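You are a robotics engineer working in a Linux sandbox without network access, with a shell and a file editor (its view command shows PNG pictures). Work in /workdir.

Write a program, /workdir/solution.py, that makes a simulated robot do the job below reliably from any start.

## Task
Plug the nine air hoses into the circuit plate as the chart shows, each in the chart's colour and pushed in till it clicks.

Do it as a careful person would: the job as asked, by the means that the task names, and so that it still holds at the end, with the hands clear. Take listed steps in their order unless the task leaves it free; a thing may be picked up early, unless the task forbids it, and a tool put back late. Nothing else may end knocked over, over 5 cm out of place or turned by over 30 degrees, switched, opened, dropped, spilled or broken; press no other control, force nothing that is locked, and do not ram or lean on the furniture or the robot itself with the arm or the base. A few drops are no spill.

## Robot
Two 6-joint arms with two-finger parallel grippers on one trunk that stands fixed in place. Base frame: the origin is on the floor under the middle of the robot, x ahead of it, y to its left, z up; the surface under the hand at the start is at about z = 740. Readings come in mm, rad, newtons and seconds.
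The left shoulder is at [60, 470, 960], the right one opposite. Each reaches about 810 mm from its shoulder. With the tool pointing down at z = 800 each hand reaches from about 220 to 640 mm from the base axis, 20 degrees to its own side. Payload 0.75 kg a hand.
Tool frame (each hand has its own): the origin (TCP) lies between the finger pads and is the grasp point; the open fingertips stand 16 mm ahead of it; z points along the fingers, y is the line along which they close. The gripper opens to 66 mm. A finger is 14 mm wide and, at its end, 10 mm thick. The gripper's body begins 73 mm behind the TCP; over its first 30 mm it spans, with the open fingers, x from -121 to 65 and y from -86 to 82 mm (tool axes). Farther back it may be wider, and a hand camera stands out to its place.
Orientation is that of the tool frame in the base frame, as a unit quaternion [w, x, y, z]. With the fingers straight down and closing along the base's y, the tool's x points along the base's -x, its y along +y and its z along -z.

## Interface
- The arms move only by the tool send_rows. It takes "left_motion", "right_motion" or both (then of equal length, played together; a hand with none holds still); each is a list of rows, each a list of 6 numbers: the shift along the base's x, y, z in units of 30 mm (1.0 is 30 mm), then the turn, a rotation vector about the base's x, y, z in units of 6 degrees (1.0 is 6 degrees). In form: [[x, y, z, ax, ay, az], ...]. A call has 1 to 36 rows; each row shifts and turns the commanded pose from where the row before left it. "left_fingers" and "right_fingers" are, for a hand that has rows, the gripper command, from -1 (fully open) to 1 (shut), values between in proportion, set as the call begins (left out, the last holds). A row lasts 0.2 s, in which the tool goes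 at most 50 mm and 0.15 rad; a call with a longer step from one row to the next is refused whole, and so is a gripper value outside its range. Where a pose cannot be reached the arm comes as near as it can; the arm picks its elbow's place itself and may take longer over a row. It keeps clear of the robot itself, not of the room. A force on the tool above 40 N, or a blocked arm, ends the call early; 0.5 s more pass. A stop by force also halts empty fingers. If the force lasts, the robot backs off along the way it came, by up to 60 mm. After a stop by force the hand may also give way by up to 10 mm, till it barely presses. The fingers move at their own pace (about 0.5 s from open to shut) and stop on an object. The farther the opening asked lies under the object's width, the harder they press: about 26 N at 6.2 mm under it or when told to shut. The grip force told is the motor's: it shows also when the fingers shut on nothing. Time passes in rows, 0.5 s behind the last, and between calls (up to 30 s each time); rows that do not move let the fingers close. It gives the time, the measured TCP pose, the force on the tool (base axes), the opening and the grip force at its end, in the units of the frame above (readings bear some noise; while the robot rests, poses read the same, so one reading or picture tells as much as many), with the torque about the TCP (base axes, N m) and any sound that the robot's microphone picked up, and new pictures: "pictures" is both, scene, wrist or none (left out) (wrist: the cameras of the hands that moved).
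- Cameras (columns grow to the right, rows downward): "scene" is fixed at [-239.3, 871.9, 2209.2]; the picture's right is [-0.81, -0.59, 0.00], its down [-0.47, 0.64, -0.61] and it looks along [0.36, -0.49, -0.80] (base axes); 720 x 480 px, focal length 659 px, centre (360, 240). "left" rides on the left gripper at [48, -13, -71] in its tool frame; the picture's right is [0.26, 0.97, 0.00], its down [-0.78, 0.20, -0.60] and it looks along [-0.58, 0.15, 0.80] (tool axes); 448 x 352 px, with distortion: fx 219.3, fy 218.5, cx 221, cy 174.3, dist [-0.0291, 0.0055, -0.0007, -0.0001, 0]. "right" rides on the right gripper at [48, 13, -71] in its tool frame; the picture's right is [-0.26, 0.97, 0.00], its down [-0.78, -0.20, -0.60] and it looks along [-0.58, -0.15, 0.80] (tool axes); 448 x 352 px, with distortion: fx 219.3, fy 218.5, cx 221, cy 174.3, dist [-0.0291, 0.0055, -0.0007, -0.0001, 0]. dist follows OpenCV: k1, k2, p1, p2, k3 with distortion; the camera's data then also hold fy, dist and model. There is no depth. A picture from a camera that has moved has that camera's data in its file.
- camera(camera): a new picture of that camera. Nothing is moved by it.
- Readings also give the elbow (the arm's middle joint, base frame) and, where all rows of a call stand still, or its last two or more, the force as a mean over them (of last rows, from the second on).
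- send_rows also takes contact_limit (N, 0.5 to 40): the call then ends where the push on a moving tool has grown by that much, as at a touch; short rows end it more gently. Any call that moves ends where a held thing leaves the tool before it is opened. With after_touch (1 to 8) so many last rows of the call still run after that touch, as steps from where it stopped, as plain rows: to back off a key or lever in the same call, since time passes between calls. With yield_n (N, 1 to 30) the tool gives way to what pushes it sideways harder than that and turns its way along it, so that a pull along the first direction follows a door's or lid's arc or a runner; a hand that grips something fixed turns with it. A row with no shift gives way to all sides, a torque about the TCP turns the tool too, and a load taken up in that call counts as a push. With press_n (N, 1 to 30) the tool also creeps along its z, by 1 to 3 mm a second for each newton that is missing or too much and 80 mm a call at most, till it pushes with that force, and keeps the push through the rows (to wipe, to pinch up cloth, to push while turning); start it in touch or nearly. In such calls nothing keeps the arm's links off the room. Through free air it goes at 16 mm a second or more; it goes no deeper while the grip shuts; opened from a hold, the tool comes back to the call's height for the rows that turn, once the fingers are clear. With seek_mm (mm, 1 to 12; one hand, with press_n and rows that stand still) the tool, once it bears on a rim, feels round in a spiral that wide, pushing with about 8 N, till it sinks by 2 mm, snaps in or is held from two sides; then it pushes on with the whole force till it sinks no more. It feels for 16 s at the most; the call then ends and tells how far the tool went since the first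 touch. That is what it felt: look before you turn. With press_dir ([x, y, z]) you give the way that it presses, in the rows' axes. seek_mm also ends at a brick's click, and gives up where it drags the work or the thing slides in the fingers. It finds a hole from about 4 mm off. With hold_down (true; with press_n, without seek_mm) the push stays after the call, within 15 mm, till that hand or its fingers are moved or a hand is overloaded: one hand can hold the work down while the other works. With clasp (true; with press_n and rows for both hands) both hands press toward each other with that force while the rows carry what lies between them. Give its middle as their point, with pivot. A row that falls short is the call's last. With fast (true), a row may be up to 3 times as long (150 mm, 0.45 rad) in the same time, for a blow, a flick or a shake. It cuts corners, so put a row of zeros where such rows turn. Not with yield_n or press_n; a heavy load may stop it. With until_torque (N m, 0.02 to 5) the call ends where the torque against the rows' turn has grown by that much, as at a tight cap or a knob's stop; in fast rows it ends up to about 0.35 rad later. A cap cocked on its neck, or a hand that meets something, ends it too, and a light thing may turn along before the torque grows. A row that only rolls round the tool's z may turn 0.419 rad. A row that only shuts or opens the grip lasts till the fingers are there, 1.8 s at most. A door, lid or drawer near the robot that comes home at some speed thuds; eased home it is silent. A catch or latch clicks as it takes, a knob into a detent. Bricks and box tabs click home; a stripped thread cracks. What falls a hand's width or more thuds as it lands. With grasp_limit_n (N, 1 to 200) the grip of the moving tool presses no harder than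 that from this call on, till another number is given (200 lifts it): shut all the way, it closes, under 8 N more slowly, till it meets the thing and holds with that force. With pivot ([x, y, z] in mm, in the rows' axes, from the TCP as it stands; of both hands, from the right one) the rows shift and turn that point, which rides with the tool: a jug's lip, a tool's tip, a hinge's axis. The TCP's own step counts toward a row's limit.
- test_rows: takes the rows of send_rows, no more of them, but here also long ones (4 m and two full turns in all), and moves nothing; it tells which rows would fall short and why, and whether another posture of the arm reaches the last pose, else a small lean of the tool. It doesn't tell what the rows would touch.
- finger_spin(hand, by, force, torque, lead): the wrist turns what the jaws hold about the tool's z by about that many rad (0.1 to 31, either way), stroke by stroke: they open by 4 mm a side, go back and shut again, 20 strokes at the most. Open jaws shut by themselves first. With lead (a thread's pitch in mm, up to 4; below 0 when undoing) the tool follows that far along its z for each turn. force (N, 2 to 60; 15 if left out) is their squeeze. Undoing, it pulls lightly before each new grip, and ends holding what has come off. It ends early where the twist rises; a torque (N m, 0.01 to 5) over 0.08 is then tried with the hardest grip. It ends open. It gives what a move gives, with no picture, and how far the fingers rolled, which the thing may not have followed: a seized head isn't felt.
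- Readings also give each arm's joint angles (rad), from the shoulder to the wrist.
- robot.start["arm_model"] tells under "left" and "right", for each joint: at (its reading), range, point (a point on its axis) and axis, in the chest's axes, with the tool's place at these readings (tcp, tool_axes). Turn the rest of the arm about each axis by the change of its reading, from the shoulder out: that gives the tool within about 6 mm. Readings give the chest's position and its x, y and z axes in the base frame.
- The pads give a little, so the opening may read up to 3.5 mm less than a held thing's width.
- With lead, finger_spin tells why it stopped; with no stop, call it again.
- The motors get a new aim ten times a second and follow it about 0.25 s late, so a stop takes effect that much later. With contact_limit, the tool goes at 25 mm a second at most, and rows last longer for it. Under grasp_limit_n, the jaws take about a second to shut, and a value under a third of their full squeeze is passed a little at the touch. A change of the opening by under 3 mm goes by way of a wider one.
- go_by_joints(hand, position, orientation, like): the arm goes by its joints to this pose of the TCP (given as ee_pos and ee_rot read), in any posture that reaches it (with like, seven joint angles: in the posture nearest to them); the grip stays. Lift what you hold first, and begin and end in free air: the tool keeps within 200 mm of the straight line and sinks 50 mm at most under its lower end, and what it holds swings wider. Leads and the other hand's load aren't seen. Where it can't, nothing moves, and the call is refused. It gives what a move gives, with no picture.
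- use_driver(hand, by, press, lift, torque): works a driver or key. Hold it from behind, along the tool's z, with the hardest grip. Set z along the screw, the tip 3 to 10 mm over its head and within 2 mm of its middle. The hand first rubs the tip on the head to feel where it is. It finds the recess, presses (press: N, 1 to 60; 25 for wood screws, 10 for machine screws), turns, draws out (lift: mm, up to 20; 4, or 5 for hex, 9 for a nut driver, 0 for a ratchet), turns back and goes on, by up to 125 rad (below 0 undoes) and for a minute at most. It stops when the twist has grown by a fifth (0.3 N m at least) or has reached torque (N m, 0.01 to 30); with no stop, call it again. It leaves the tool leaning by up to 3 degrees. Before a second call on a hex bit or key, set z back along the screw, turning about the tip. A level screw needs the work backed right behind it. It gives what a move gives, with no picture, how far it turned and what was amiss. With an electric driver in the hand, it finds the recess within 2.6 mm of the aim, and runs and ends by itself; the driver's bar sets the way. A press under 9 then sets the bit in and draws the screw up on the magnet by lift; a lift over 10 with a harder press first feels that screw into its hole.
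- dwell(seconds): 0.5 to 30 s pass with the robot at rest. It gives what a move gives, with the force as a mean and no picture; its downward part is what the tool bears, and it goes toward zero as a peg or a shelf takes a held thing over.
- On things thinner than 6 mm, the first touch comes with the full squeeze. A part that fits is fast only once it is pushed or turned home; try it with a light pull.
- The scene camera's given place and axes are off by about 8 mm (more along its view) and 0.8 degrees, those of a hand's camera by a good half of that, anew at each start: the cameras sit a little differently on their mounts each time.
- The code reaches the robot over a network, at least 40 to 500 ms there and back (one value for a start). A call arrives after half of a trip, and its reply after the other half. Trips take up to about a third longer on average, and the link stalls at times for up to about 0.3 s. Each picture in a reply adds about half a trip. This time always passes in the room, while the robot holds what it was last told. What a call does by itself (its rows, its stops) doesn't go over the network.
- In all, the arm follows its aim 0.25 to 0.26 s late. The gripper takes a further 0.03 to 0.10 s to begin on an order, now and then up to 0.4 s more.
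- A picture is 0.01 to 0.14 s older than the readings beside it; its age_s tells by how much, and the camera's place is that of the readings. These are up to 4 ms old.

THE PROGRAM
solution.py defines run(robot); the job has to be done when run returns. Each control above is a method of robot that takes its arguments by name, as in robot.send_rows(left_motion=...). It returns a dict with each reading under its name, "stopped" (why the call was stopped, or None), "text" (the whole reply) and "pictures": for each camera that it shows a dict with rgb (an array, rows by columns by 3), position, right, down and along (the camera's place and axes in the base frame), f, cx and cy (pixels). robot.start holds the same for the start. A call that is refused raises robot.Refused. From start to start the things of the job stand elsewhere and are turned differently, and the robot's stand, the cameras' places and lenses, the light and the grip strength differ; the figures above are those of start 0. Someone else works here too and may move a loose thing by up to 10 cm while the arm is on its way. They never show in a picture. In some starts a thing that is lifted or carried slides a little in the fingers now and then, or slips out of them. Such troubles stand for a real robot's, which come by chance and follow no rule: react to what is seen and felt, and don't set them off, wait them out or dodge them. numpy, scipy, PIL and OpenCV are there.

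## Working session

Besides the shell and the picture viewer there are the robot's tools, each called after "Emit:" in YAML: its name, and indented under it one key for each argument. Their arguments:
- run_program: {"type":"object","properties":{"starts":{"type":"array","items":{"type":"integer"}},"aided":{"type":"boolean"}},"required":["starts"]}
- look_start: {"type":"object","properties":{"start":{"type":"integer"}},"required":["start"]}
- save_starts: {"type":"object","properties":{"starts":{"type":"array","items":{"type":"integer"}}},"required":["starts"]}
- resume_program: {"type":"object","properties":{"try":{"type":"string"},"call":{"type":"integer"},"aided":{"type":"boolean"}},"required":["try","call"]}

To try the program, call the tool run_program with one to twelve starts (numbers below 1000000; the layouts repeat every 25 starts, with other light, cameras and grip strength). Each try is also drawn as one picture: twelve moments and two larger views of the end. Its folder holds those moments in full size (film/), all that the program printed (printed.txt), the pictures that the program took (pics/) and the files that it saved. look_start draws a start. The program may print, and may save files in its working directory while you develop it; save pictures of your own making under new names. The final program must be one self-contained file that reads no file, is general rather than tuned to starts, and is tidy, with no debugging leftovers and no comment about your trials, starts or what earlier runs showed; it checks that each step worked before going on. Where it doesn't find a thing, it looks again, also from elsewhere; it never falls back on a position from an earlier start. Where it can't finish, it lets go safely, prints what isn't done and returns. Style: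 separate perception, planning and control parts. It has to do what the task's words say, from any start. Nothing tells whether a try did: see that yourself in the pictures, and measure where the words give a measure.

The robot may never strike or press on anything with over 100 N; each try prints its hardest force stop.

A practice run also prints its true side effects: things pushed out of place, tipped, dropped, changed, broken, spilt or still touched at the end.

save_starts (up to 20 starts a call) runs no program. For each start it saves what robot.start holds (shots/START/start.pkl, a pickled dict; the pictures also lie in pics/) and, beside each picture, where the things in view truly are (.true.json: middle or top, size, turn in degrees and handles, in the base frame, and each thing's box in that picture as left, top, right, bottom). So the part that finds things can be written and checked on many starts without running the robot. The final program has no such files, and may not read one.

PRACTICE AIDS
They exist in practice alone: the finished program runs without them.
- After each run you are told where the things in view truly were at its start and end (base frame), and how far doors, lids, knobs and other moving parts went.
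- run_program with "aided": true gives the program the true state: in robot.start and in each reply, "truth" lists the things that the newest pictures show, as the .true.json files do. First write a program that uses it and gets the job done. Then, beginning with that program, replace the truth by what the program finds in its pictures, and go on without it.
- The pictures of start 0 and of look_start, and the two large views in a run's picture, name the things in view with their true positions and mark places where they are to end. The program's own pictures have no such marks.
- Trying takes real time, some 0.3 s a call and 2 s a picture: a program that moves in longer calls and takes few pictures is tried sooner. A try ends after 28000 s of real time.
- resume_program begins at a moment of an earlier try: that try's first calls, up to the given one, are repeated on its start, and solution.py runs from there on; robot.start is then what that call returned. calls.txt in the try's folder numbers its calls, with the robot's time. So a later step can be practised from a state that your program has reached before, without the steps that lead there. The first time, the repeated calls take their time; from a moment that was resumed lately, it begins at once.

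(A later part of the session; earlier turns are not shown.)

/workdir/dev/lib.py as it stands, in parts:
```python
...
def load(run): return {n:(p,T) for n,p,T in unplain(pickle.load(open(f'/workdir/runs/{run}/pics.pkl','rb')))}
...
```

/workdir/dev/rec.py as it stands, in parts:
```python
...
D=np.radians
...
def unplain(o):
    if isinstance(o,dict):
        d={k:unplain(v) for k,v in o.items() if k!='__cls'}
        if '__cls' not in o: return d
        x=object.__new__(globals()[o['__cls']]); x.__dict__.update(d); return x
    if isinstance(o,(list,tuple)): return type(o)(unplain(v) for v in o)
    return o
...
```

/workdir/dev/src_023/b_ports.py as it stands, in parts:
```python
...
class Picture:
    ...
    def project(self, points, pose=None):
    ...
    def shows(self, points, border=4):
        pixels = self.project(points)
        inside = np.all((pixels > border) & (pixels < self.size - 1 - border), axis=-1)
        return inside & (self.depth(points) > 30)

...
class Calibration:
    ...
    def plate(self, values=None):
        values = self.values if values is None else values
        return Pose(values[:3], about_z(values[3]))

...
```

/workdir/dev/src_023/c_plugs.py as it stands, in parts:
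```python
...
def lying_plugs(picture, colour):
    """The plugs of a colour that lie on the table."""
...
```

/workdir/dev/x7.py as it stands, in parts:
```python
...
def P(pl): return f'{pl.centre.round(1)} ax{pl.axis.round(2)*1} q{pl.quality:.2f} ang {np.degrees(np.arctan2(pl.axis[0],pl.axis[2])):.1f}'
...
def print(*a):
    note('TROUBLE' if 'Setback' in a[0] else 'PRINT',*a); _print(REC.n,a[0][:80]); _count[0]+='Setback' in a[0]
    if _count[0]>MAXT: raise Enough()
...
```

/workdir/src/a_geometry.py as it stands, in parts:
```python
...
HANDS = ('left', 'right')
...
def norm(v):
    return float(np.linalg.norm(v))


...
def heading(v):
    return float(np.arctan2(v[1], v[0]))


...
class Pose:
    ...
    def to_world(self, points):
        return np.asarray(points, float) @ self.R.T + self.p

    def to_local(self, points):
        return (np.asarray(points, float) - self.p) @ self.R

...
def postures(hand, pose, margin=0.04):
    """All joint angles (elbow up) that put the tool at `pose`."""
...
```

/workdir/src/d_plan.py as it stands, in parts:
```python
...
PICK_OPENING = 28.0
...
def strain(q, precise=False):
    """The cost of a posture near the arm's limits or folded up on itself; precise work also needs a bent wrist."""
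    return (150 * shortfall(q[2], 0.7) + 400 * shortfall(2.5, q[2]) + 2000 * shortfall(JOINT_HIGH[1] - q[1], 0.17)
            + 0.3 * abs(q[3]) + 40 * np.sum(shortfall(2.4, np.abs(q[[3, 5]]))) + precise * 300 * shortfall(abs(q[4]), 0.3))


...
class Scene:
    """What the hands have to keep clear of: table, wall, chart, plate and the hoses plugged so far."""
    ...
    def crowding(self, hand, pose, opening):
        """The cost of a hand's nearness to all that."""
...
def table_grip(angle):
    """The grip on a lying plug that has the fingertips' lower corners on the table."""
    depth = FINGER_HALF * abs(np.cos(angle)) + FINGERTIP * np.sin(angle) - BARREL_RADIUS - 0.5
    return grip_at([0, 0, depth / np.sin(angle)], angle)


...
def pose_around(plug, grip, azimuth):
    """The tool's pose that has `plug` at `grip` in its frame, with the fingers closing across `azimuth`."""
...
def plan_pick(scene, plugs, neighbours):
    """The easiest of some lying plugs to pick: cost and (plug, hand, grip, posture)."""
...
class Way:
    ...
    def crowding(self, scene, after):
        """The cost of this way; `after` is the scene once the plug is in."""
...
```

```bash
cd /workdir; sed -n '/^7[0-9] /,/^31[0-9] /p' runs/025_start77/log.txt | grep -vE "^[0-9]+ camera|# (push|above|landing)" | cut -c1-230 | head -150
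```

```text
70 send_rows t=144.9 right n=2 p=[425.7, 112.2, 819.2] F=[-3.3, -8.2, 10.2] w=12.4   
71 send_rows t=146.2 right n=3 p=[425.6, 112.3, 818.1] F=[-3.2, -3.5, 14.1] w=12.4   
72 send_rows t=147.4 right n=2 p=[425.7, 112.4, 814.4] F=[-0.3, -0.1, 12.5] w=12.4   {'heard': 'snap'}
   # SEATED A2 right 0 [-0.91  0.01 -1.24] [-0.31 -0.2  -8.83]
73 send_rows t=149.3 right n=6 p=[425.7, 112.5, 814.5] F=[1.9, 2.4, 0.1] w=12.4   
   # >> let_go right
74 send_rows t=150.6 right n=3 p=[424.7, 112.7, 813.5] F=[2.8, 6.3, -1.6] w=26.3 {'right_fingers': 0.21212121212121215}  
75 send_rows t=152.7 right n=7 p=[376.9, 91.2, 842.4] F=[4.2, 8.9, -5.5] w=26.3   
76 send_rows t=157.0 right n=17 p=[331.0, -333.2, 1031.4] F=[4.1, 3.4, 2.2] w=26.3   
   # >> begin red ('B2', 'C2')
   # CHECKPOINT 76 76
   # >> find_hose
77 send_rows t=161.7 right n=10 p=[502.0, -375.9, 895.6] F=[-9.5, -1.9, -1.3] w=66.1 {'right_fingers': -1.0}  
   # [ 412.5 -371.2  746.3] ax[-0.97 -0.22  0.06] q1.00 ang -86.3 right 59.16 False
   # >> pick right
79 send_rows t=164.9 right n=7 p=[427.1, -375.4, 801.9] F=[1.0, 0.5, 2.1] w=28.1 {'right_fingers': 0.1515151515151515}  
81 send_rows t=167.4 right n=6 p=[424.2, -374.8, 769.2] F=[1.3, 0.7, 1.9] w=28.1   
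   # >> settle right
83 send_rows t=169.2 right n=3 p=[423.1, -376.0, 759.2] F=[-7.3, -1.5, 2.2] w=28.1   
84 send_rows t=170.4 right n=2 p=[425.2, -375.2, 759.9] F=[-6.3, -2.6, 1.5] w=28.1   
   # left [-0.59 -0.62  0.23 -0.06  0.06  0.08]
   # >> settle right
85 send_rows t=171.6 right n=2 p=[425.0, -375.4, 755.4] F=[-6.3, -1.5, 3.0] w=28.1   
   # left [-0.42 -0.42 -0.29 -0.17 -0.2   0.01]
   # >> close right
86 send_rows t=173.1 right n=3 p=[425.3, -375.4, 755.2] F=[-6.5, -1.6, 4.2] w=12.6 {'right_fingers': 1.0}  
   # expected [ 0.6 -0.3 12.2] ax[0.86 0.   0.51] q1.00 ang 59.1 got [ 0.   0.6 12.2] ax[0.87 0.01 0.5 ] q0.90 ang 60.1
88 send_rows t=175.9 right n=8 p=[448.5, -370.4, 822.5] F=[2.2, 0.8, -5.0] w=12.6   
89 send_rows t=179.7 right n=18 p=[469.1, -364.2, 1101.7] F=[-1.4, -0.1, 0.7] w=0.0  stopped in row 16 (right hand): the held thing left the tool; the commanded pose is now the measured one {'heard': 'thud'}
   # TROUBLE Setback: a move has failed: stopped in row 16 (right hand): the held thing left the tool; the commanded pose is now the measured one
   # >> regroup
90 dwell t=181.4  {'seconds': 1.0}  
91 send_rows t=182.9 right n=3 p=[469.1, -364.2, 1100.4] F=[-2.4, -1.3, -0.2] w=25.9 {'right_fingers': 0.21212121212121215}  
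92 send_rows t=185.1 right n=7 p=[461.0, -365.7, 1153.0] F=[-7.3, -1.8, -6.1] w=25.9   
93 send_rows t=187.7 right n=9 p=[333.4, -334.0, 1024.0] F=[5.0, 1.3, 2.4] w=25.9   
94 go_by_joints t=188.6 right n=0 p=[332.2, -333.6, 1031.8] F=[1.7, 0.8, -4.3] w=25.9 {'hand': 'right', 'position': [333.3933490516358, -331.64994948088923, 1042.5073560157225], 'orientation': [0.13231677451786847, -0.163845673913
   # CHECKPOINT 94 94
   # >> find_hose
95 send_rows t=191.3 right n=10 p=[539.0, -342.7, 895.5] F=[-8.1, -2.2, -0.9] w=65.9 {'right_fingers': -1.0}  
97 send_rows t=194.4 right n=8 p=[612.6, -357.4, 894.7] F=[-13.0, -2.7, -0.8] w=65.9 {'right_fingers': -1.0}  
99 send_rows t=197.3 right n=8 p=[587.3, -401.2, 888.5] F=[-9.2, -1.3, 0.7] w=65.9 {'right_fingers': -1.0}  
101 send_rows t=200.1 right n=7 p=[530.8, -416.3, 888.0] F=[-10.4, -1.1, -0.3] w=65.9 {'right_fingers': -1.0}  
   # [ 466.5 -325.8  748.7] ax[-0.17 -0.98 -0.06] q0.94 ang -109.7 right 59.16 False
   # >> pick right
103 send_rows t=204.8 right n=16 p=[476.4, -320.3, 807.7] F=[8.0, 4.3, -3.0] w=28.1 {'right_fingers': 0.1515151515151515}  
105 send_rows t=207.6 right n=6 p=[474.9, -323.4, 776.9] F=[-0.3, -0.2, 2.5] w=28.1   
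   # >> settle right
107 send_rows t=209.5 right n=3 p=[474.1, -323.0, 767.2] F=[-5.2, -3.9, 1.9] w=28.1   
   # left [ 0.82  0.63  0.79  0.12 -0.15  0.47]
   # >> settle right
108 send_rows t=210.7 right n=2 p=[477.0, -321.2, 763.9] F=[-1.6, -1.3, 3.4] w=28.1   
109 send_rows t=211.8 right n=2 p=[474.5, -322.8, 762.9] F=[-2.6, -1.1, 1.8] w=28.1   
   # left [ 0.4   0.46  0.07  0.12 -0.13 -0.18]
   # >> close right
110 send_rows t=213.3 right n=3 p=[474.1, -322.9, 762.4] F=[0.0, 0.2, 0.8] w=12.6 {'right_fingers': 1.0}  
   # expected [-0.4 -0.7 10.9] ax[0.86 0.01 0.52] q0.92 ang 58.9 got [-0.4  0.1 11.5] ax[0.86 0.05 0.51] q0.54 ang 59.1
112 send_rows t=216.1 right n=8 p=[478.9, -298.7, 833.0] F=[0.8, 0.5, -5.2] w=12.6   
113 send_rows t=220.7 right n=18 p=[477.6, -303.4, 1157.7] F=[-7.0, -2.9, -4.5] w=12.5   
   # CHECKPOINT 113 113
   # >> hand_over
114 send_rows t=224.4 right n=13 p=[380.7, -98.3, 1156.7] F=[-5.4, -6.7, -5.5] w=12.5   
115 send_rows t=228.5 left n=17 p=[414.7, 45.8, 1046.0] F=[-6.9, 5.3, -0.6] w=65.8 {'left_fingers': -1.0}  
   # hanging [435.  -68.8 988.1] ax[-0.01  0.15 -0.99] q1.00 ang -179.5
117 send_rows t=231.7 left n=9 p=[438.0, -37.6, 1010.8] F=[-8.3, 7.6, -2.4] w=65.8   
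   # hanging [434.2 -63.5 990. ] ax[ 0.05 -0.09 -0.99] q0.92 ang 177.1
119 send_rows t=234.2 left n=6 p=[438.8, -59.6, 998.5] F=[1.6, -0.8, 2.4] w=65.8   
   # hanging [434.1 -62.1 990.4] ax[ 0.03 -0.   -1.  ] q1.00 ang 178.3
   # >> settle left
121 send_rows t=236.0 left n=2 p=[440.1, -57.0, 996.8] F=[-7.2, 7.4, -1.9] w=65.8   
122 send_rows t=237.4 left n=2 p=[439.0, -57.9, 999.0] F=[-7.3, 7.8, -1.8] w=65.8   
   # left [-0.51 -0.9   0.24  0.79  0.11 -0.09]
   # >> close left
123 send_rows t=239.1 left n=3 p=[438.1, -58.4, 1000.0] F=[-3.7, 4.3, 0.8] w=12.0 {'left_fingers': 1.0}  
   # expected [ 1.9  0.3 10.3] ax[ 0.81 -0.    0.58] q1.00 ang 54.5 got [ 1.   0.4 10.8] ax[ 0.82 -0.01  0.58] q0.83 ang 54.8
125 send_rows t=241.4 right n=6 p=[381.1, -96.8, 1113.6] F=[7.7, 8.0, 4.3] w=12.5   
   # CHECKPOINT 125 125
   # >> bring_first right ('C2', 'B2')
126 send_rows t=248.4 left n=23 p=[450.5, -16.9, 948.2] F=[-4.5, 8.8, 1.1] w=12.6 right n=23 p=[517.8, -19.2, 902.6] F=[-7.1, -5.8, 1.3] w=12.5   
127 send_rows t=250.7 left n=7 p=[449.6, -15.8, 891.0] F=[-0.2, 1.2, 1.8] w=12.6 right n=7 p=[517.9, -19.8, 844.0] F=[-1.0, -1.2, 2.8] w=12.5   
   # >> plug_in
128 send_rows t=252.4 right n=5 p=[518.0, -18.8, 829.9] F=[-2.7, -2.7, 1.9] w=12.5   
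   # held [-2.5  0.5 14.9] ax[0.87 0.02 0.5 ] q0.65 ang 59.9 port True [0.07 0.34 0.83]
130 send_rows t=254.4 right n=3 p=[517.6, -22.3, 818.4] F=[-8.0, -5.0, 2.0] w=12.5   
131 send_rows t=255.5 right n=2 p=[518.6, -22.2, 814.7] F=[-7.4, -5.8, 2.8] w=12.5   
132 send_rows t=256.9 right n=3 p=[516.8, -22.8, 811.3] F=[10.4, 4.1, -4.5] w=12.5   
133 send_rows t=258.6 right n=5 p=[517.2, -21.3, 808.7] F=[-5.5, -4.5, 6.7] w=12.5   
134 send_rows t=259.9 right n=3 p=[517.2, -21.1, 806.9] F=[-3.9, -4.0, 8.0] w=12.5   
135 send_rows t=261.2 right n=3 p=[517.3, -21.1, 805.5] F=[-4.3, -3.0, 12.7] w=12.5   
136 send_rows t=262.5 right n=3 p=[517.3, -21.1, 802.0] F=[-0.8, 0.5, 12.7] w=12.5   {'heard': 'snap'}
   # SEATED C2 right 0 [-0.17 -0.05 -2.12] [ 0.3  -0.09 -8.6 ]
137 send_rows t=264.5 right n=6 p=[517.1, -21.0, 801.9] F=[5.3, 3.7, -3.9] w=12.5   
   # >> let_go right
138 send_rows t=266.0 right n=3 p=[516.7, -21.3, 800.9] F=[-1.9, -1.7, -1.1] w=26.3 {'right_fingers': 0.21212121212121215}  
139 send_rows t=268.2 right n=7 p=[518.4, -74.7, 829.4] F=[8.1, 5.1, -6.2] w=26.3   
140 send_rows t=272.8 right n=19 p=[331.7, -334.3, 1031.6] F=[5.0, 1.6, 1.2] w=26.3   
   # CHECKPOINT 140 140
   # >> bring_second left B2
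141 send_rows t=275.4 left n=8 p=[451.6, -64.3, 903.2] F=[-5.2, 10.9, 0.4] w=12.6   
   # >> plug_in
142 send_rows t=277.9 left n=9 p=[451.4, -64.4, 840.4] F=[0.7, 1.2, 2.9] w=12.6   
   # held [ 1.3  0.7 11.6] ax[ 0.82 -0.02  0.58] q0.71 ang 54.7 port True [ 0.43  0.59 -0.28]
144 send_rows t=279.8 left n=3 p=[449.8, -64.2, 830.6] F=[1.1, -2.6, 1.7] w=12.6   
145 send_rows t=280.9 left n=2 p=[448.9, -63.7, 824.6] F=[-1.1, 3.4, 2.4] w=12.6   
146 send_rows t=282.1 left n=2 p=[448.5, -64.3, 820.0] F=[-9.8, 15.9, 7.5] w=12.6   
147 send_rows t=283.4 left n=3 p=[448.4, -64.4, 818.0] F=[-7.5, 11.4, 10.2] w=12.6   
148 send_rows t=284.7 left n=3 p=[448.5, -64.4, 817.1] F=[-3.8, 9.4, 13.3] w=12.6   
149 send_rows t=286.0 left n=3 p=[448.2, -64.8, 816.2] F=[-3.6, 7.7, 15.9] w=12.6   
150 send_rows t=287.2 left n=2 p=[448.9, -65.1, 812.6] F=[-7.0, 11.1, 18.2] w=12.6   {'heard': 'snap'}
   # SEATED B2 left 0 [-2.04 -0.36 -1.96] [-1.47 -0.18 -9.21]
151 send_rows t=289.2 left n=6 p=[448.9, -65.1, 813.0] F=[-3.0, 1.6, 1.1] w=12.6   
   # >> let_go left
152 send_rows t=290.5 left n=3 p=[448.5, -65.9, 813.4] F=[-3.3, 9.1, 0.0] w=26.5 {'left_fingers': 0.21212121212121215}  
153 send_rows t=292.6 left n=7 p=[400.1, -56.9, 840.0] F=[4.2, -12.1, -4.6] w=26.5   
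154 send_rows t=296.4 left n=15 p=[330.3, 324.0, 1029.8] F=[5.2, -3.2, 0.9] w=26.5   
   # >> begin red ('V2', 'B1')
   # CHECKPOINT 154 154
   # >> find_hose
155 send_rows t=302.3 right n=10 p=[527.1, -342.0, 895.1] F=[-6.8, -2.0, 0.0] w=65.7 {'right_fingers': -1.0}  
157 send_rows t=305.4 right n=8 p=[611.7, -356.4, 895.0] F=[-12.8, -1.7, -1.7] w=65.7 {'right_fingers': -1.0}  
159 send_rows t=308.4 right n=8 p=[587.4, -400.0, 888.3] F=[-8.9, -1.3, -1.2] w=65.7 {'right_fingers': -1.0}  
161 send_rows t=311.2 right n=7 p=[531.5, -416.3, 888.3] F=[-11.2, -0.9, -0.2] w=65.7 {'right_fingers': -1.0}  
163 send_rows t=313.9 right n=7 p=[441.5, -331.6, 887.7] F=[9.0, 2.6, -0.8] w=65.7 {'right_fingers': -1.0}  
165 send_rows t=317.3 right n=9 p=[510.0, -530.8, 887.8] F=[-8.6, 1.6, -0.6] w=65.7 {'right_fingers': -1.0}  
167 send_rows t=320.3 right n=9 p=[577.2, -551.5, 887.2] F=[-6.5, 1.3, 0.5] w=65.7 {'right_fingers': -1.0}  
169 send_rows t=323.3 right n=8 p=[420.4, -494.7, 889.2] F=[7.8, -1.4, -2.6] w=65.7 {'right_fingers': -1.0}  
171 send_rows t=325.7 right n=6 p=[352.5, -418.8, 888.5] F=[6.1, 0.3, -1.8] w=65.7 {'right_fingers': -1.0}  
173 send_rows t=328.4 right n=6 p=[341.8, -308.3, 895.8] F=[-5.7, -3.2, -1.1] w=65.7 {'right_fingers': -1.0}  
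175 send_rows t=331.0 right n=5 p=[303.0, -321.8, 887.8] F=[6.0, 1.8, -1.2] w=65.7 {'right_fingers': -1.0}  
177 send_rows t=334.4 right n=9 p=[318.6, -535.3, 890.7] F=[3.9, 0.6, -2.4] w=65.7 {'right_fingers': -1.0}  
179 send_rows t=336.9 right n=6 p=[271.8, -444.1, 888.5] F=[5.1, 0.4, -1.1] w=65.7 {'right_fingers': -1.0}  
181 send_rows t=340.1 left n=10 p=[440.9, 186.8, 888.8] F=[-8.6, 6.1, -0.9] w=65.9 {'left_fingers': -1.0}  
183 send_rows t=343.4 left n=7 p=[301.0, 175.7, 886.8] F=[6.8, -5.1, -1.6] w=65.9 {'left_fingers': -1.0}  
185 send_rows t=348.2 left n=11 p=[590.8, 257.9, 889.7] F=[-12.9, 5.6, -1.3] w=65.9 {'left_fingers': -1.0}  
187 send_rows t=351.0 left n=7 p=[533.7, 270.9, 888.8] F=[-0.4, 1.0, -0.3] w=65.9 {'left_fingers': -1.0}  
189 send_rows t=354.6 left n=9 p=[352.4, 272.5, 888.6] F=[7.8, -4.2, -0.9] w=65.9 {'left_fingers': -1.0}  
191 send_rows t=358.0 left n=6 p=[422.9, 351.4, 889.7] F=[-7.7, 1.8, -1.7] w=65.9 {'left_fingers': -1.0}  
193 send_rows t=361.4 left n=8 p=[275.2, 297.5, 889.2] F=[6.7, -3.3, -1.3] w=65.9 {'left_fingers': -1.0}  
195 send_rows t=365.9 left n=10 p=[511.5, 390.0, 890.6] F=[-10.6, 1.1, -0.4] w=65.9 {'left_fingers': -1.0}  
197 send_rows t=368.9 left n=7 p=[579.9, 410.5, 889.6] F=[4.5, -0.9, -2.3] w=65.9 {'left_fingers': -1.0}  
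199 send_rows t=372.4 left n=10 p=[325.1, 389.5, 890.1] F=[7.7, -0.9, -2.3] w=65.9 {'left_fingers': -1.0}  
   # [ 313.4 -304.   746.8] ax[-1.    0.04  0.02] q1.00 ang -88.9 right 54.0 False
   # >> pick right
201 send_rows t=376.2 left n=9 p=[331.0, 326.4, 1032.0] F=[-0.3, -0.4, -2.8] w=65.9   
202 send_rows t=379.0 right n=10 p=[323.1, -310.6, 801.8] F=[-4.6, -2.1, 3.2] w=28.4 {'right_fingers': 0.1515151515151515}  
204 send_rows t=381.6 right n=6 p=[323.4, -310.5, 766.2] F=[-3.6, -2.0, 2.5] w=28.4   
   # >> settle right
206 send_rows t=383.4 right n=3 p=[325.6, -310.3, 756.8] F=[-5.2, -2.5, 2.0] w=28.4   
   # left [-1.12 -0.33  0.24 -0.27  0.26 -0.14]
   # >> settle right
207 send_rows t=384.5 right n=2 p=[325.4, -311.4, 752.4] F=[-3.5, -2.1, 3.6] w=27.7   
```

View /workdir/runs/025_start77/film.png

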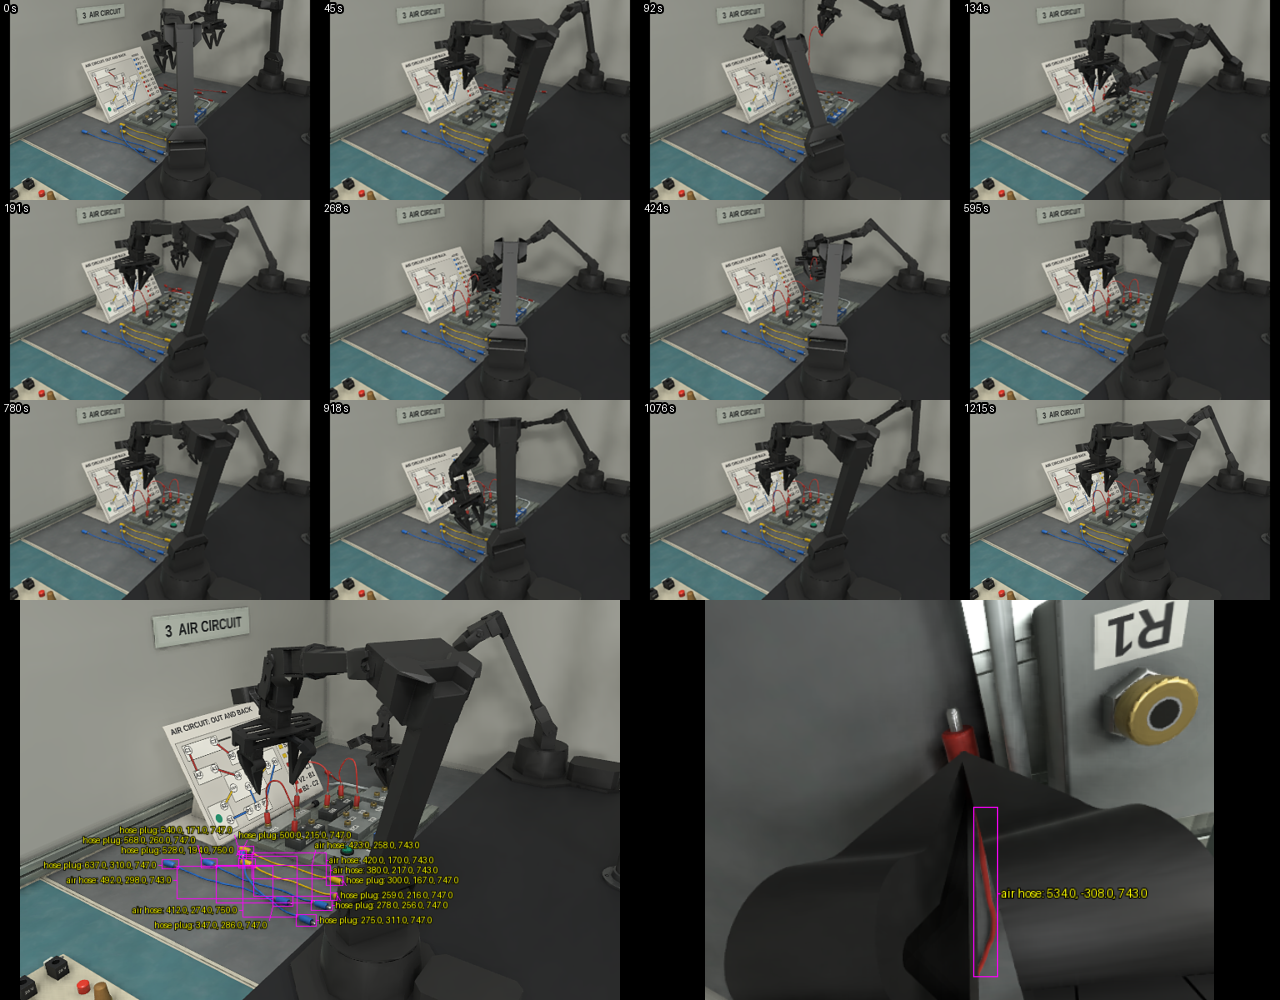

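```bash
cd /workdir && sed -n '/^25[0-9] /,/^36[4-9] /p' runs/025_start77/log.txt | grep -vE "^[0-9]+ camera|# (push|above|landing)|_fingers': -1.0" | cut -c1-210 | tail -62; grep -A1 -B1 ">> pick" runs/025_start77/log.txt | grep "ax\[" | cut -c1-120; cat dev/v2.py
```

```text
250 send_rows t=461.4 left n=6 p=[390.2, -100.4, 812.8] F=[-2.0, 2.0, -0.6] w=12.3   
   # >> let_go left
251 send_rows t=462.9 left n=3 p=[390.2, -100.7, 813.0] F=[-0.1, -1.4, 0.2] w=26.4 {'left_fingers': 0.21212121212121215}  
252 send_rows t=465.0 left n=7 p=[345.5, -81.4, 848.4] F=[2.4, -10.6, -5.0] w=26.4   
253 send_rows t=469.0 left n=16 p=[329.3, 324.7, 1031.0] F=[4.5, -3.9, 1.3] w=26.4   
   # >> begin red ('V4', 'A1')
   # CHECKPOINT 253 253
   # >> find_hose
   # [ 412.  -289.1  747. ] ax[-1.    0.02  0.06] q0.92 ang -86.5 right 90.0 False
   # >> pick right
300 send_rows t=552.9 left n=11 p=[331.8, 323.7, 1032.9] F=[5.5, -3.5, 2.9] w=66.0   
301 send_rows t=556.5 right n=14 p=[417.3, -291.2, 805.2] F=[1.3, 0.3, 2.0] w=28.0 {'right_fingers': 0.1515151515151515}  
303 send_rows t=559.0 right n=6 p=[415.8, -289.1, 779.2] F=[-4.6, -4.1, 22.5] w=27.5   
   # >> settle right
305 send_rows t=561.4 right n=4 p=[417.4, -291.0, 778.7] F=[3.2, 2.8, 6.6] w=28.4  stopped in row 4 (right hand): the force on the tool passed its limit at 40 N (the readings are from after the 
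   # left [ -2.76   0.14 -14.88  -1.38   1.69  -0.87]
   # >> settle right
306 send_rows t=563.2 right n=5 p=[417.7, -290.8, 779.0] F=[-2.8, -1.4, 7.7] w=27.9  stopped in row 5 (right hand): the force on the tool passed its limit at 41 N (the readings are from after the 
   # left [ -2.96  -0.09 -20.17  -0.74   1.67  -1.39]
   # >> close right
307 send_rows t=564.7 right n=3 p=[418.3, -289.4, 779.1] F=[0.4, 0.1, -0.5] w=0.0 {'right_fingers': 1.0}  
   # TROUBLE Setback: the fingers have missed the plug
   # >> regroup
308 dwell t=566.4  {'seconds': 1.0}  
309 send_rows t=567.9 right n=3 p=[418.4, -292.7, 778.8] F=[-0.2, -1.8, 5.4] w=25.6 {'right_fingers': 0.21212121212121215}  
310 send_rows t=570.3 right n=8 p=[424.2, -294.6, 844.9] F=[0.2, 0.4, -4.1] w=25.9   
311 send_rows t=572.8 right n=9 p=[333.6, -331.5, 1029.4] F=[5.2, 1.5, 1.9] w=25.9   
312 go_by_joints t=573.7 right n=0 p=[331.8, -332.6, 1031.4] F=[5.1, 2.2, 1.7] w=25.9 {'hand': 'right', 'position': [331.57637045358916, -332.60509054857175, 1037.3265019448224], 'orientation': [0.1278467853100
   # CHECKPOINT 312 312
   # >> find_hose
   # [ 412.2 -289.2  747.4] ax[-0.99  0.01  0.11] q0.90 ang -83.8 right 90.0 False
   # >> pick right
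355 send_rows t=642.8 left n=9 p=[332.0, 324.0, 1033.5] F=[1.3, -0.1, -2.3] w=66.0   
356 send_rows t=646.2 right n=13 p=[415.6, -292.2, 802.7] F=[-4.8, -3.1, 1.8] w=28.0 {'right_fingers': 0.1515151515151515}  
358 send_rows t=648.7 right n=6 p=[413.7, -286.0, 780.9] F=[-9.9, -5.5, 21.7] w=26.7   
   # >> settle right
360 send_rows t=651.2 right n=6 p=[416.8, -289.4, 777.9] F=[-11.3, -12.7, 27.4] w=26.6   
361 send_rows t=652.5 right n=3 p=[417.4, -290.4, 778.6] F=[1.0, -0.5, 7.4] w=29.2  stopped in row 3 (right hand): the force on the tool passed its limit at 42 N (the readings are from after the 
   # left [ -3.9   -0.31 -14.9   -1.57   1.38  -1.21]
   # >> settle right
362 send_rows t=654.3 right n=5 p=[417.6, -290.1, 778.8] F=[-2.3, -2.1, 7.8] w=28.1  stopped in row 5 (right hand): the force on the tool passed its limit at 42 N (the readings are from after the 
   # left [ -4.05  -0.57 -20.07  -1.12   1.25  -1.36]
   # >> close right
363 send_rows t=655.8 right n=3 p=[418.0, -289.0, 779.0] F=[1.3, 1.0, 0.3] w=0.0 {'right_fingers': 1.0}  
   # TROUBLE Setback: the fingers have missed the plug
   # >> regroup
364 dwell t=657.5  {'seconds': 1.0}  
   # [ 299.3 -466.3  747. ] ax[-0.97 -0.23  0.06] q1.00 ang -86.6 right 54.0 False
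   # [ 412.5 -371.2  746.3] ax[-0.97 -0.22  0.06] q1.00 ang -86.3 right 59.16 False
   # [ 466.5 -325.8  748.7] ax[-0.17 -0.98 -0.06] q0.94 ang -109.7 right 59.16 False
   # [ 313.4 -304.   746.8] ax[-1.    0.04  0.02] q1.00 ang -88.9 right 54.0 False
   # [ 412.  -289.1  747. ] ax[-1.    0.02  0.06] q0.92 ang -86.5 right 90.0 False
   # [ 412.2 -289.2  747.4] ax[-0.99  0.01  0.11] q0.90 ang -83.8 right 90.0 False
   # [ 410.  -289.   746.7] ax[-1.    0.01 -0.01] q1.00 ang -90.3 right 90.0 False
   # [ 410.1 -288.1  748.2] ax[-1.    0.02  0.01] q1.00 ang -89.7 right 90.0 False
   # [ 411.9 -289.2  747.6] ax[-1.    0.01  0.09] q0.90 ang -84.8 right 90.0 False
   # [ 409.8 -288.2  748.1] ax[-1.    0.02  0.01] q1.00 ang -89.6 right 90.0 False
   # [ 409.8 -288.9  746.7] ax[-1.    0.02  0.02] q1.00 ang -89.0 right 90.0 False
   # [ 410.3 -288.2  748.6] ax[-1.    0.02  0.  ] q1.00 ang -89.9 right 90.0 False
exec(open('/workdir/dev/lib.py').read())
run=sys.argv[1]; P=load(run); ns=[int(a) for a in sys.argv[2:]]
mont([big(P[n][0]) for n in ns],'v/m.png',3,1,True,[str(n) for n in ns])
```

```bash
cd /workdir && sed -n '/^57[5-9] /,/^64[0-9] /p' runs/025_start79/log.txt | grep -vE "# (push|above|landing)" | cut -c1-190 | head -70
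```

```text
575 send_rows t=1057.2 left n=9 p=[540.7, 318.7, 899.7] F=[-8.5, 2.3, -0.7] w=65.5 {'left_fingers': -1.0}  
576 camera {'camera': 'left'}
577 send_rows t=1059.4 left n=6 p=[645.6, 292.4, 883.9] F=[-12.2, 3.3, -1.0] w=65.5 {'left_fingers': -1.0}  
578 camera {'camera': 'left'}
579 send_rows t=1061.8 left n=7 p=[506.8, 335.2, 891.7] F=[9.2, -2.2, -1.7] w=65.5 {'left_fingers': -1.0}  
580 camera {'camera': 'left'}
581 send_rows t=1064.1 left n=6 p=[588.1, 363.7, 878.8] F=[-4.7, 0.8, 0.6] w=65.5 {'left_fingers': -1.0}  
582 camera {'camera': 'left'}
583 send_rows t=1066.5 left n=7 p=[523.3, 224.8, 893.2] F=[-8.9, 4.7, -1.2] w=65.5 {'left_fingers': -1.0}  
584 camera {'camera': 'left'}
   # [718.6 286.1 745.4] ax[ 0.97 -0.18 -0.15] q0.96 ang 98.9 left 54.0 False
   # >> pick left
585 send_rows t=1074.4 left n=34 p=[711.6, 289.1, 805.9] F=[-13.7, 4.6, 2.2] w=27.4 {'left_fingers': 0.1515151515151515}  
586 camera {'camera': 'left'}
587 send_rows t=1078.3 left n=15 p=[593.5, 329.3, 770.1] F=[6.8, -3.1, -5.7] w=27.4   
588 camera {'camera': 'left'}
   # TROUBLE Setback: the plug is not where it was
   # >> regroup
589 dwell t=1080.1  {'seconds': 1.0}  
590 send_rows t=1081.3 left n=3 p=[593.3, 329.5, 770.6] F=[6.1, -1.9, -4.1] w=27.4 {'left_fingers': 0.1515151515151515}  
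591 send_rows t=1083.3 left n=7 p=[557.8, 338.8, 817.8] F=[6.6, -1.2, -5.7] w=27.4   
592 send_rows t=1090.3 left n=32 p=[376.8, 327.1, 1029.8] F=[1.3, 0.3, -3.3] w=27.4   
   # CHECKPOINT 592 592
   # >> find_hose
593 send_rows t=1093.4 left n=12 p=[647.0, 291.3, 879.3] F=[-11.9, 2.5, -2.1] w=65.5 {'left_fingers': -1.0}  
594 camera {'camera': 'left'}
595 send_rows t=1095.8 left n=6 p=[601.0, 219.5, 875.4] F=[13.6, -6.3, -0.3] w=65.5 {'left_fingers': -1.0}  
596 camera {'camera': 'left'}
597 send_rows t=1098.2 left n=7 p=[589.7, 364.8, 877.8] F=[10.9, -2.6, -1.5] w=65.5 {'left_fingers': -1.0}  
598 camera {'camera': 'left'}
599 send_rows t=1100.6 left n=7 p=[525.0, 226.2, 893.5] F=[-8.3, 4.5, -0.6] w=65.5 {'left_fingers': -1.0}  
600 camera {'camera': 'left'}
   # [717.4 285.8 746. ] ax[ 0.98 -0.16 -0.14] q0.94 ang 97.9 left 54.0 False
   # >> pick left
601 send_rows t=1108.5 left n=34 p=[710.5, 288.4, 807.4] F=[-12.6, 3.3, 2.4] w=27.6 {'left_fingers': 0.1515151515151515}  
602 camera {'camera': 'left'}
603 send_rows t=1112.2 left n=14 p=[601.8, 323.4, 770.1] F=[7.3, -3.0, -3.8] w=27.6   
604 camera {'camera': 'left'}
   # TROUBLE Setback: the plug is not where it was
   # >> regroup
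605 dwell t=1114.0  {'seconds': 1.0}  
606 send_rows t=1115.1 left n=3 p=[601.5, 323.6, 770.5] F=[6.6, -2.6, -4.7] w=27.6 {'left_fingers': 0.1515151515151515}  
607 send_rows t=1117.1 left n=7 p=[563.6, 332.7, 815.2] F=[5.4, -1.9, -5.1] w=27.6   
608 send_rows t=1124.2 left n=32 p=[377.5, 327.9, 1030.6] F=[1.2, -0.6, -3.4] w=27.6   
   # CHECKPOINT 608 608
   # >> find_hose
609 send_rows t=1127.2 left n=12 p=[647.3, 291.1, 883.3] F=[-12.6, 4.6, -1.3] w=65.3 {'left_fingers': -1.0}  
610 camera {'camera': 'left'}
611 send_rows t=1129.5 left n=6 p=[601.1, 216.3, 879.6] F=[13.2, -6.1, -1.4] w=65.3 {'left_fingers': -1.0}  
612 camera {'camera': 'left'}
613 send_rows t=1131.9 left n=7 p=[592.2, 366.4, 877.4] F=[10.9, -1.6, -1.4] w=65.3 {'left_fingers': -1.0}  
614 camera {'camera': 'left'}
615 send_rows t=1134.3 left n=7 p=[525.0, 224.8, 891.2] F=[-9.8, 4.4, -0.9] w=65.3 {'left_fingers': -1.0}  
616 camera {'camera': 'left'}
617 send_rows t=1136.5 left n=6 p=[507.5, 340.3, 893.9] F=[8.8, -2.6, -0.8] w=65.3 {'left_fingers': -1.0}  
618 camera {'camera': 'left'}
   # [717.5 285.7 745.7] ax[ 0.98 -0.16 -0.14] q0.94 ang 98.4 left 54.0 False
   # >> pick left
619 send_rows t=1144.3 left n=34 p=[712.0, 289.0, 808.1] F=[-13.3, 4.8, 1.4] w=27.4 {'left_fingers': 0.1515151515151515}  
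620 camera {'camera': 'left'}
621 send_rows t=1148.3 left n=15 p=[582.5, 329.3, 771.9] F=[7.1, -1.8, -5.1] w=27.4   
622 camera {'camera': 'left'}
   # TROUBLE Setback: the plug is not where it was
   # >> regroup
623 dwell t=1150.0  {'seconds': 1.0}  
624 send_rows t=1151.2 left n=3 p=[582.2, 329.6, 772.3] F=[6.0, -2.9, -5.2] w=27.4 {'left_fingers': 0.1515151515151515}  
625 send_rows t=1153.2 left n=7 p=[546.0, 340.5, 819.0] F=[6.2, -1.4, -4.6] w=27.4   
626 send_rows t=1160.3 left n=32 p=[375.1, 329.3, 1029.3] F=[1.6, -0.7, -3.6] w=27.4   
   # CHECKPOINT 626 626
   # >> find_hose
```

```bash
cd /workdir && export OMP_NUM_THREADS=1 OPENBLAS_NUM_THREADS=1 && sed -n '/^56[0-9] /,/^575 /p' runs/025_start79/log.txt | cut -c1-140 | tail -12; sed -n '/^626 /,/^640 /p' runs/025_start79/log.txt | cut -c1-140;  sed -n '/^253 /,/^262 /p' runs/025_start77/log.txt | cut -c1-140; python3 dev/v2.py 025_start77 255 257 259 302 304 357
```

```text
570 send_rows t=1037.8 right n=3 p=[381.9, 12.2, 811.5] F=[-1.7, -1.8, 14.5] w=12.3   {'heard': 'snap'}
   # push 11 [-1.07  0.35 -8.89]
   # SEATED S2 right 0 [ 0.93 -2.18  0.13] [-1.12  0.11 -8.89]
571 send_rows t=1039.4 right n=5 p=[381.9, 12.3, 811.6] F=[-0.4, -0.4, -2.2] w=12.3   
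   # >> let_go right
572 send_rows t=1040.7 right n=3 p=[381.9, 12.3, 811.7] F=[0.0, 0.2, -1.3] w=26.4 {'right_fingers': 0.21212121212121215}  
573 send_rows t=1042.8 right n=7 p=[332.2, 23.7, 842.2] F=[0.8, 1.7, -4.9] w=26.4   
574 send_rows t=1046.5 right n=15 p=[380.0, -330.1, 1032.2] F=[5.7, 2.6, 2.3] w=26.4   
   # >> begin blue ('P1', 'S1')
   # CHECKPOINT 574 574
   # >> find_hose
575 send_rows t=1057.2 left n=9 p=[540.7, 318.7, 899.7] F=[-8.5, 2.3, -0.7] w=65.5 {'left_fingers': -1.0}  
626 send_rows t=1160.3 left n=32 p=[375.1, 329.3, 1029.3] F=[1.6, -0.7, -3.6] w=27.4   
   # CHECKPOINT 626 626
   # >> find_hose
627 send_rows t=1163.3 left n=12 p=[642.7, 289.6, 885.4] F=[-10.4, 3.7, -0.1] w=65.8 {'left_fingers': -1.0}  
628 camera {'camera': 'left'}
629 send_rows t=1165.5 left n=6 p=[600.0, 220.7, 875.4] F=[13.2, -6.7, -0.9] w=65.8 {'left_fingers': -1.0}  
630 camera {'camera': 'left'}
631 send_rows t=1167.9 left n=7 p=[590.1, 366.7, 878.5] F=[11.8, -3.2, -2.1] w=65.8 {'left_fingers': -1.0}  
632 camera {'camera': 'left'}
633 send_rows t=1170.2 left n=7 p=[525.4, 227.2, 891.8] F=[-8.6, 4.2, -0.4] w=65.8 {'left_fingers': -1.0}  
634 camera {'camera': 'left'}
635 send_rows t=1172.4 left n=6 p=[507.3, 338.8, 889.0] F=[8.6, -2.5, 0.3] w=65.8 {'left_fingers': -1.0}  
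636 camera {'camera': 'left'}
637 send_rows t=1174.9 left n=7 p=[470.6, 298.9, 893.9] F=[-8.4, 3.9, 0.4] w=65.8 {'left_fingers': -1.0}  
638 camera {'camera': 'left'}
   # [436.4 362.2 745.9] ax[-0.97  0.23  0.08] q1.00 ang -85.4 left 54.0 False
   # >> pick left
639 send_rows t=1177.4 left n=7 p=[442.2, 357.3, 807.5] F=[-8.5, 2.1, 1.3] w=27.5 {'left_fingers': 0.1515151515151515}  
640 camera {'camera': 'left'}
253 send_rows t=469.0 left n=16 p=[329.3, 324.7, 1031.0] F=[4.5, -3.9, 1.3] w=26.4   
   # >> begin red ('V4', 'A1')
   # CHECKPOINT 253 253
   # >> find_hose
254 send_rows t=479.9 right n=9 p=[341.8, -308.9, 894.9] F=[-5.3, -2.1, -0.2] w=66.0 {'right_fingers': -1.0}  
255 camera {'camera': 'right'}
256 send_rows t=482.6 right n=6 p=[438.7, -293.7, 895.2] F=[-6.9, -2.2, 0.2] w=66.0 {'right_fingers': -1.0}  
257 camera {'camera': 'right'}
258 send_rows t=485.9 right n=10 p=[619.7, -347.0, 894.0] F=[-12.2, -3.0, 0.4] w=66.0 {'right_fingers': -1.0}  
259 camera {'camera': 'right'}
260 send_rows t=490.0 right n=13 p=[302.8, -319.5, 890.4] F=[0.1, 0.1, 2.4] w=66.0 {'right_fingers': -1.0}  
261 camera {'camera': 'right'}
262 send_rows t=492.7 right n=7 p=[443.5, -332.2, 888.5] F=[-6.6, -1.7, 0.8] w=66.0 {'right_fingers': -1.0}  
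```

View /workdir/v/m.png

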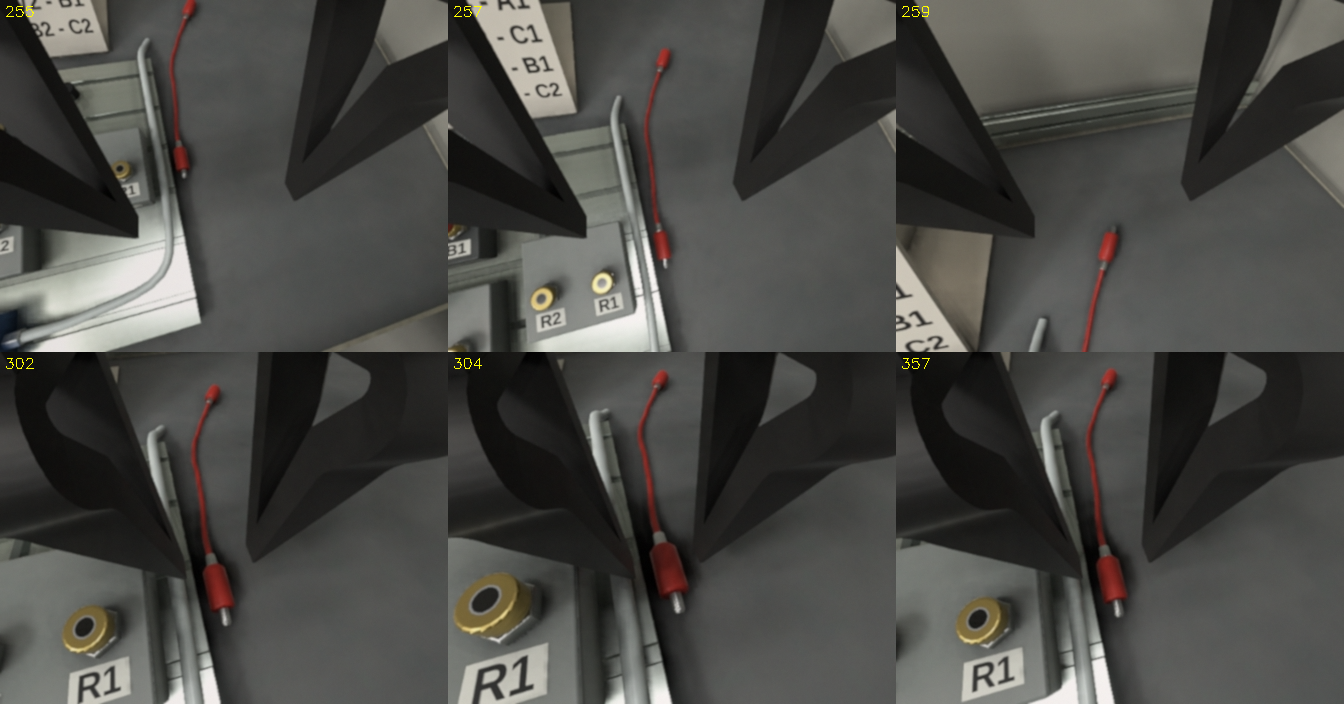

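```bash
cd /workdir && export OMP_NUM_THREADS=1 OPENBLAS_NUM_THREADS=1 && cat > dev/t55.py <<'EOF'
exec(open('/workdir/dev/lib.py').read())
run,cp,col=sys.argv[1:4]; P=load(run)
d=unplain(pickle.load(open(f'/workdir/runs/{run}/cp_{cp}.pkl','rb'))); sc=Scene(d['rig'].calibration.plate(),d['state']['seated'])
print(sc.plate.p,np.degrees(heading(sc.plate.R[:,0])))
for n in sys.argv[4:]:
    for plug in lying_plugs(P[int(n)][0],col):
        print(n,plug.centre,plug.axis,round(plug.quality,2),plug.doubtful,sc.plate.to_local(plug.centre),round(plan_pick(sc,[plug],[])[0]))
        for hand,a in itertools.product(HANDS,(54,59,72,90,108,126)):
            pose=pose_around(plug,table_grip(D(a)),heading(-plug.axis))
            for q in postures(hand,pose): print('    ',hand,a,round(sc.crowding(hand,pose,PICK_OPENING)),round(strain(q,True)),q)
EOF
python3 dev/t55.py 025_start77 253 red 257 259; python3 dev/t55.py 025_start79 574 blue 578 586
```

```text
[354.68 -67.27 792.85] 0.054421884745703655
257 [ 409.96 -288.73  746.69] [-1.    0.01  0.  ] 1.0 False [  55.07 -221.51  -46.16] 362
     right 54 788 0 [0.36 0.89 1.34 0.22 1.51 0.29]
     right 54 788 20 [ 0.36  0.89  1.34 -2.93 -1.51 -2.85]
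     right 59 788 0 [0.37 0.83 1.43 0.2  1.4  0.3 ]
     right 59 788 21 [ 0.37  0.83  1.43 -2.94 -1.4  -2.84]
     right 72 585 0 [0.41 0.69 1.65 0.14 1.1  0.34]
     right 72 585 22 [ 0.41  0.69  1.65 -3.   -1.1  -2.81]
     right 90 311 0 [0.48 0.54 1.92 0.   0.69 0.48]
     right 108 573 0 [ 0.57  0.45  2.15 -0.55  0.32  1.08]
     right 108 573 2 [ 0.57  0.45  2.15  2.59 -0.32 -2.06]
     right 126 837 2 [ 0.68  0.47  2.33 -1.96  0.41  2.57]
     right 126 837 0 [ 0.68  0.47  2.33  1.19 -0.41 -0.57]
257 [ 645.7  -344.37  747.07] [ 0.89 -0.44 -0.11] 0.94 False [ 290.76 -277.37  -45.78] 902
     right 54 895 0 [ 0.34  0.9   1.27 -0.6   0.68 -1.93]
     right 54 895 2 [ 0.34  0.9   1.27  2.54 -0.68  1.21]
     right 59 982 0 [ 0.31  0.92  1.19 -0.44  0.76 -2.09]
     right 59 982 4 [ 0.31  0.92  1.19  2.7  -0.76  1.05]
     right 72 1813 0 [ 0.26  1.03  0.93 -0.16  1.04 -2.36]
     right 72 1813 15 [ 0.26  1.03  0.93  2.98 -1.04  0.79]
259 [ 642.35 -341.66  747.65] [ 0.88 -0.47  0.03] 1.0 False [ 287.41 -274.66  -45.2 ] 1065
     right 54 1797 0 [ 0.38  0.89  1.35 -0.89  0.64 -1.6 ]
     right 54 1797 1 [ 0.38  0.89  1.35  2.25 -0.64  1.54]
     right 59 1068 0 [ 0.36  0.9   1.3  -0.7   0.68 -1.79]
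     right 59 1068 1 [ 0.36  0.9   1.3   2.44 -0.68  1.35]
     right 72 1257 0 [ 0.3   0.95  1.1  -0.32  0.87 -2.17]
     right 72 1257 8 [ 0.3   0.95  1.1   2.83 -0.87  0.97]
     right 90 1628 29 [ 0.22  1.17  0.62 -0.02  1.33 -2.42]
[ 412.38 -118.9   791.92] -0.01753174948250452Traceback (most recent call last):
  File "/workdir/dev/t55.py", line 7, in <module>
    print(n,plug.centre,plug.axis,round(plug.quality,2),plug.doubtful,sc.plate.to_local(plug.centre),round(plan_pick(sc,[plug],[])[0]))
                                                                                                     ~~~~~^^^^^^^^^^^^^^^^^^^^^^^^^^^^
OverflowError: cannot convert float infinity to integer
```

```bash
cd /workdir && export OMP_NUM_THREADS=1 OPENBLAS_NUM_THREADS=1 && cat > dev/t56.py <<'EOF'
exec(open('/workdir/dev/lib.py').read())
# table-level mosaic in the plate's frame
out=[]
for run in sys.argv[1:]:
    P=load(run); cp=sorted(glob.glob(f'/workdir/runs/{run}/cp_*.pkl'),key=lambda f:int(f.split('_')[-1][:-4]))[-1]
    plate=unplain(pickle.load(open(cp,'rb')))['rig'].calibration.plate()
    xs,ys=np.arange(460,-200,-1.),np.arange(620,-620,-1.)
    X,Y=np.meshgrid(xs,ys,indexing='ij'); pts=plate.to_world(np.stack([X,Y,0*X+740-plate.p[2]],-1))
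    best=np.full(X.shape,1e9); im=np.zeros(X.shape+(3,),np.uint8)
    for n,(p,T) in P.items():
        if p.pose.R[2,2]<-0.6 and p.pose.p[2]>900 and n<420:
            uv=p.project(pts); col=cv2.remap(p.rgb[...,::-1].copy(),uv.astype(np.float32),None,cv2.INTER_LINEAR)
            d=np.linalg.norm(pts-p.pose.p,axis=-1)/ (p.pose.p[2]-740)+1e9*(~p.shows(pts))+1e9*((uv[...,1]<245)&((uv[...,0]<150)|(uv[...,0]>270)))+0.3*(uv[...,1]<200)
            m=d<best; im[m]=col[m]; best[m]=d[m]
    for y in range(-600,601,100): cv2.line(im,(620-y,0),(620-y,660),(0,255,0),1); cv2.putText(im,str(y),(622-y,650),0,0.4,(0,255,255))
    for x in range(-100,460,100): cv2.line(im,(0,460-x),(1240,460-x),(0,255,0),1); cv2.putText(im,str(x),(2,458-x),0,0.4,(0,255,255))
    out.append(im)
cv2.imwrite('/workdir/v/m.png',np.vstack(out))
EOF
python3 dev/t56.py 025_start77 025_start79
```

```text
(no output)
```

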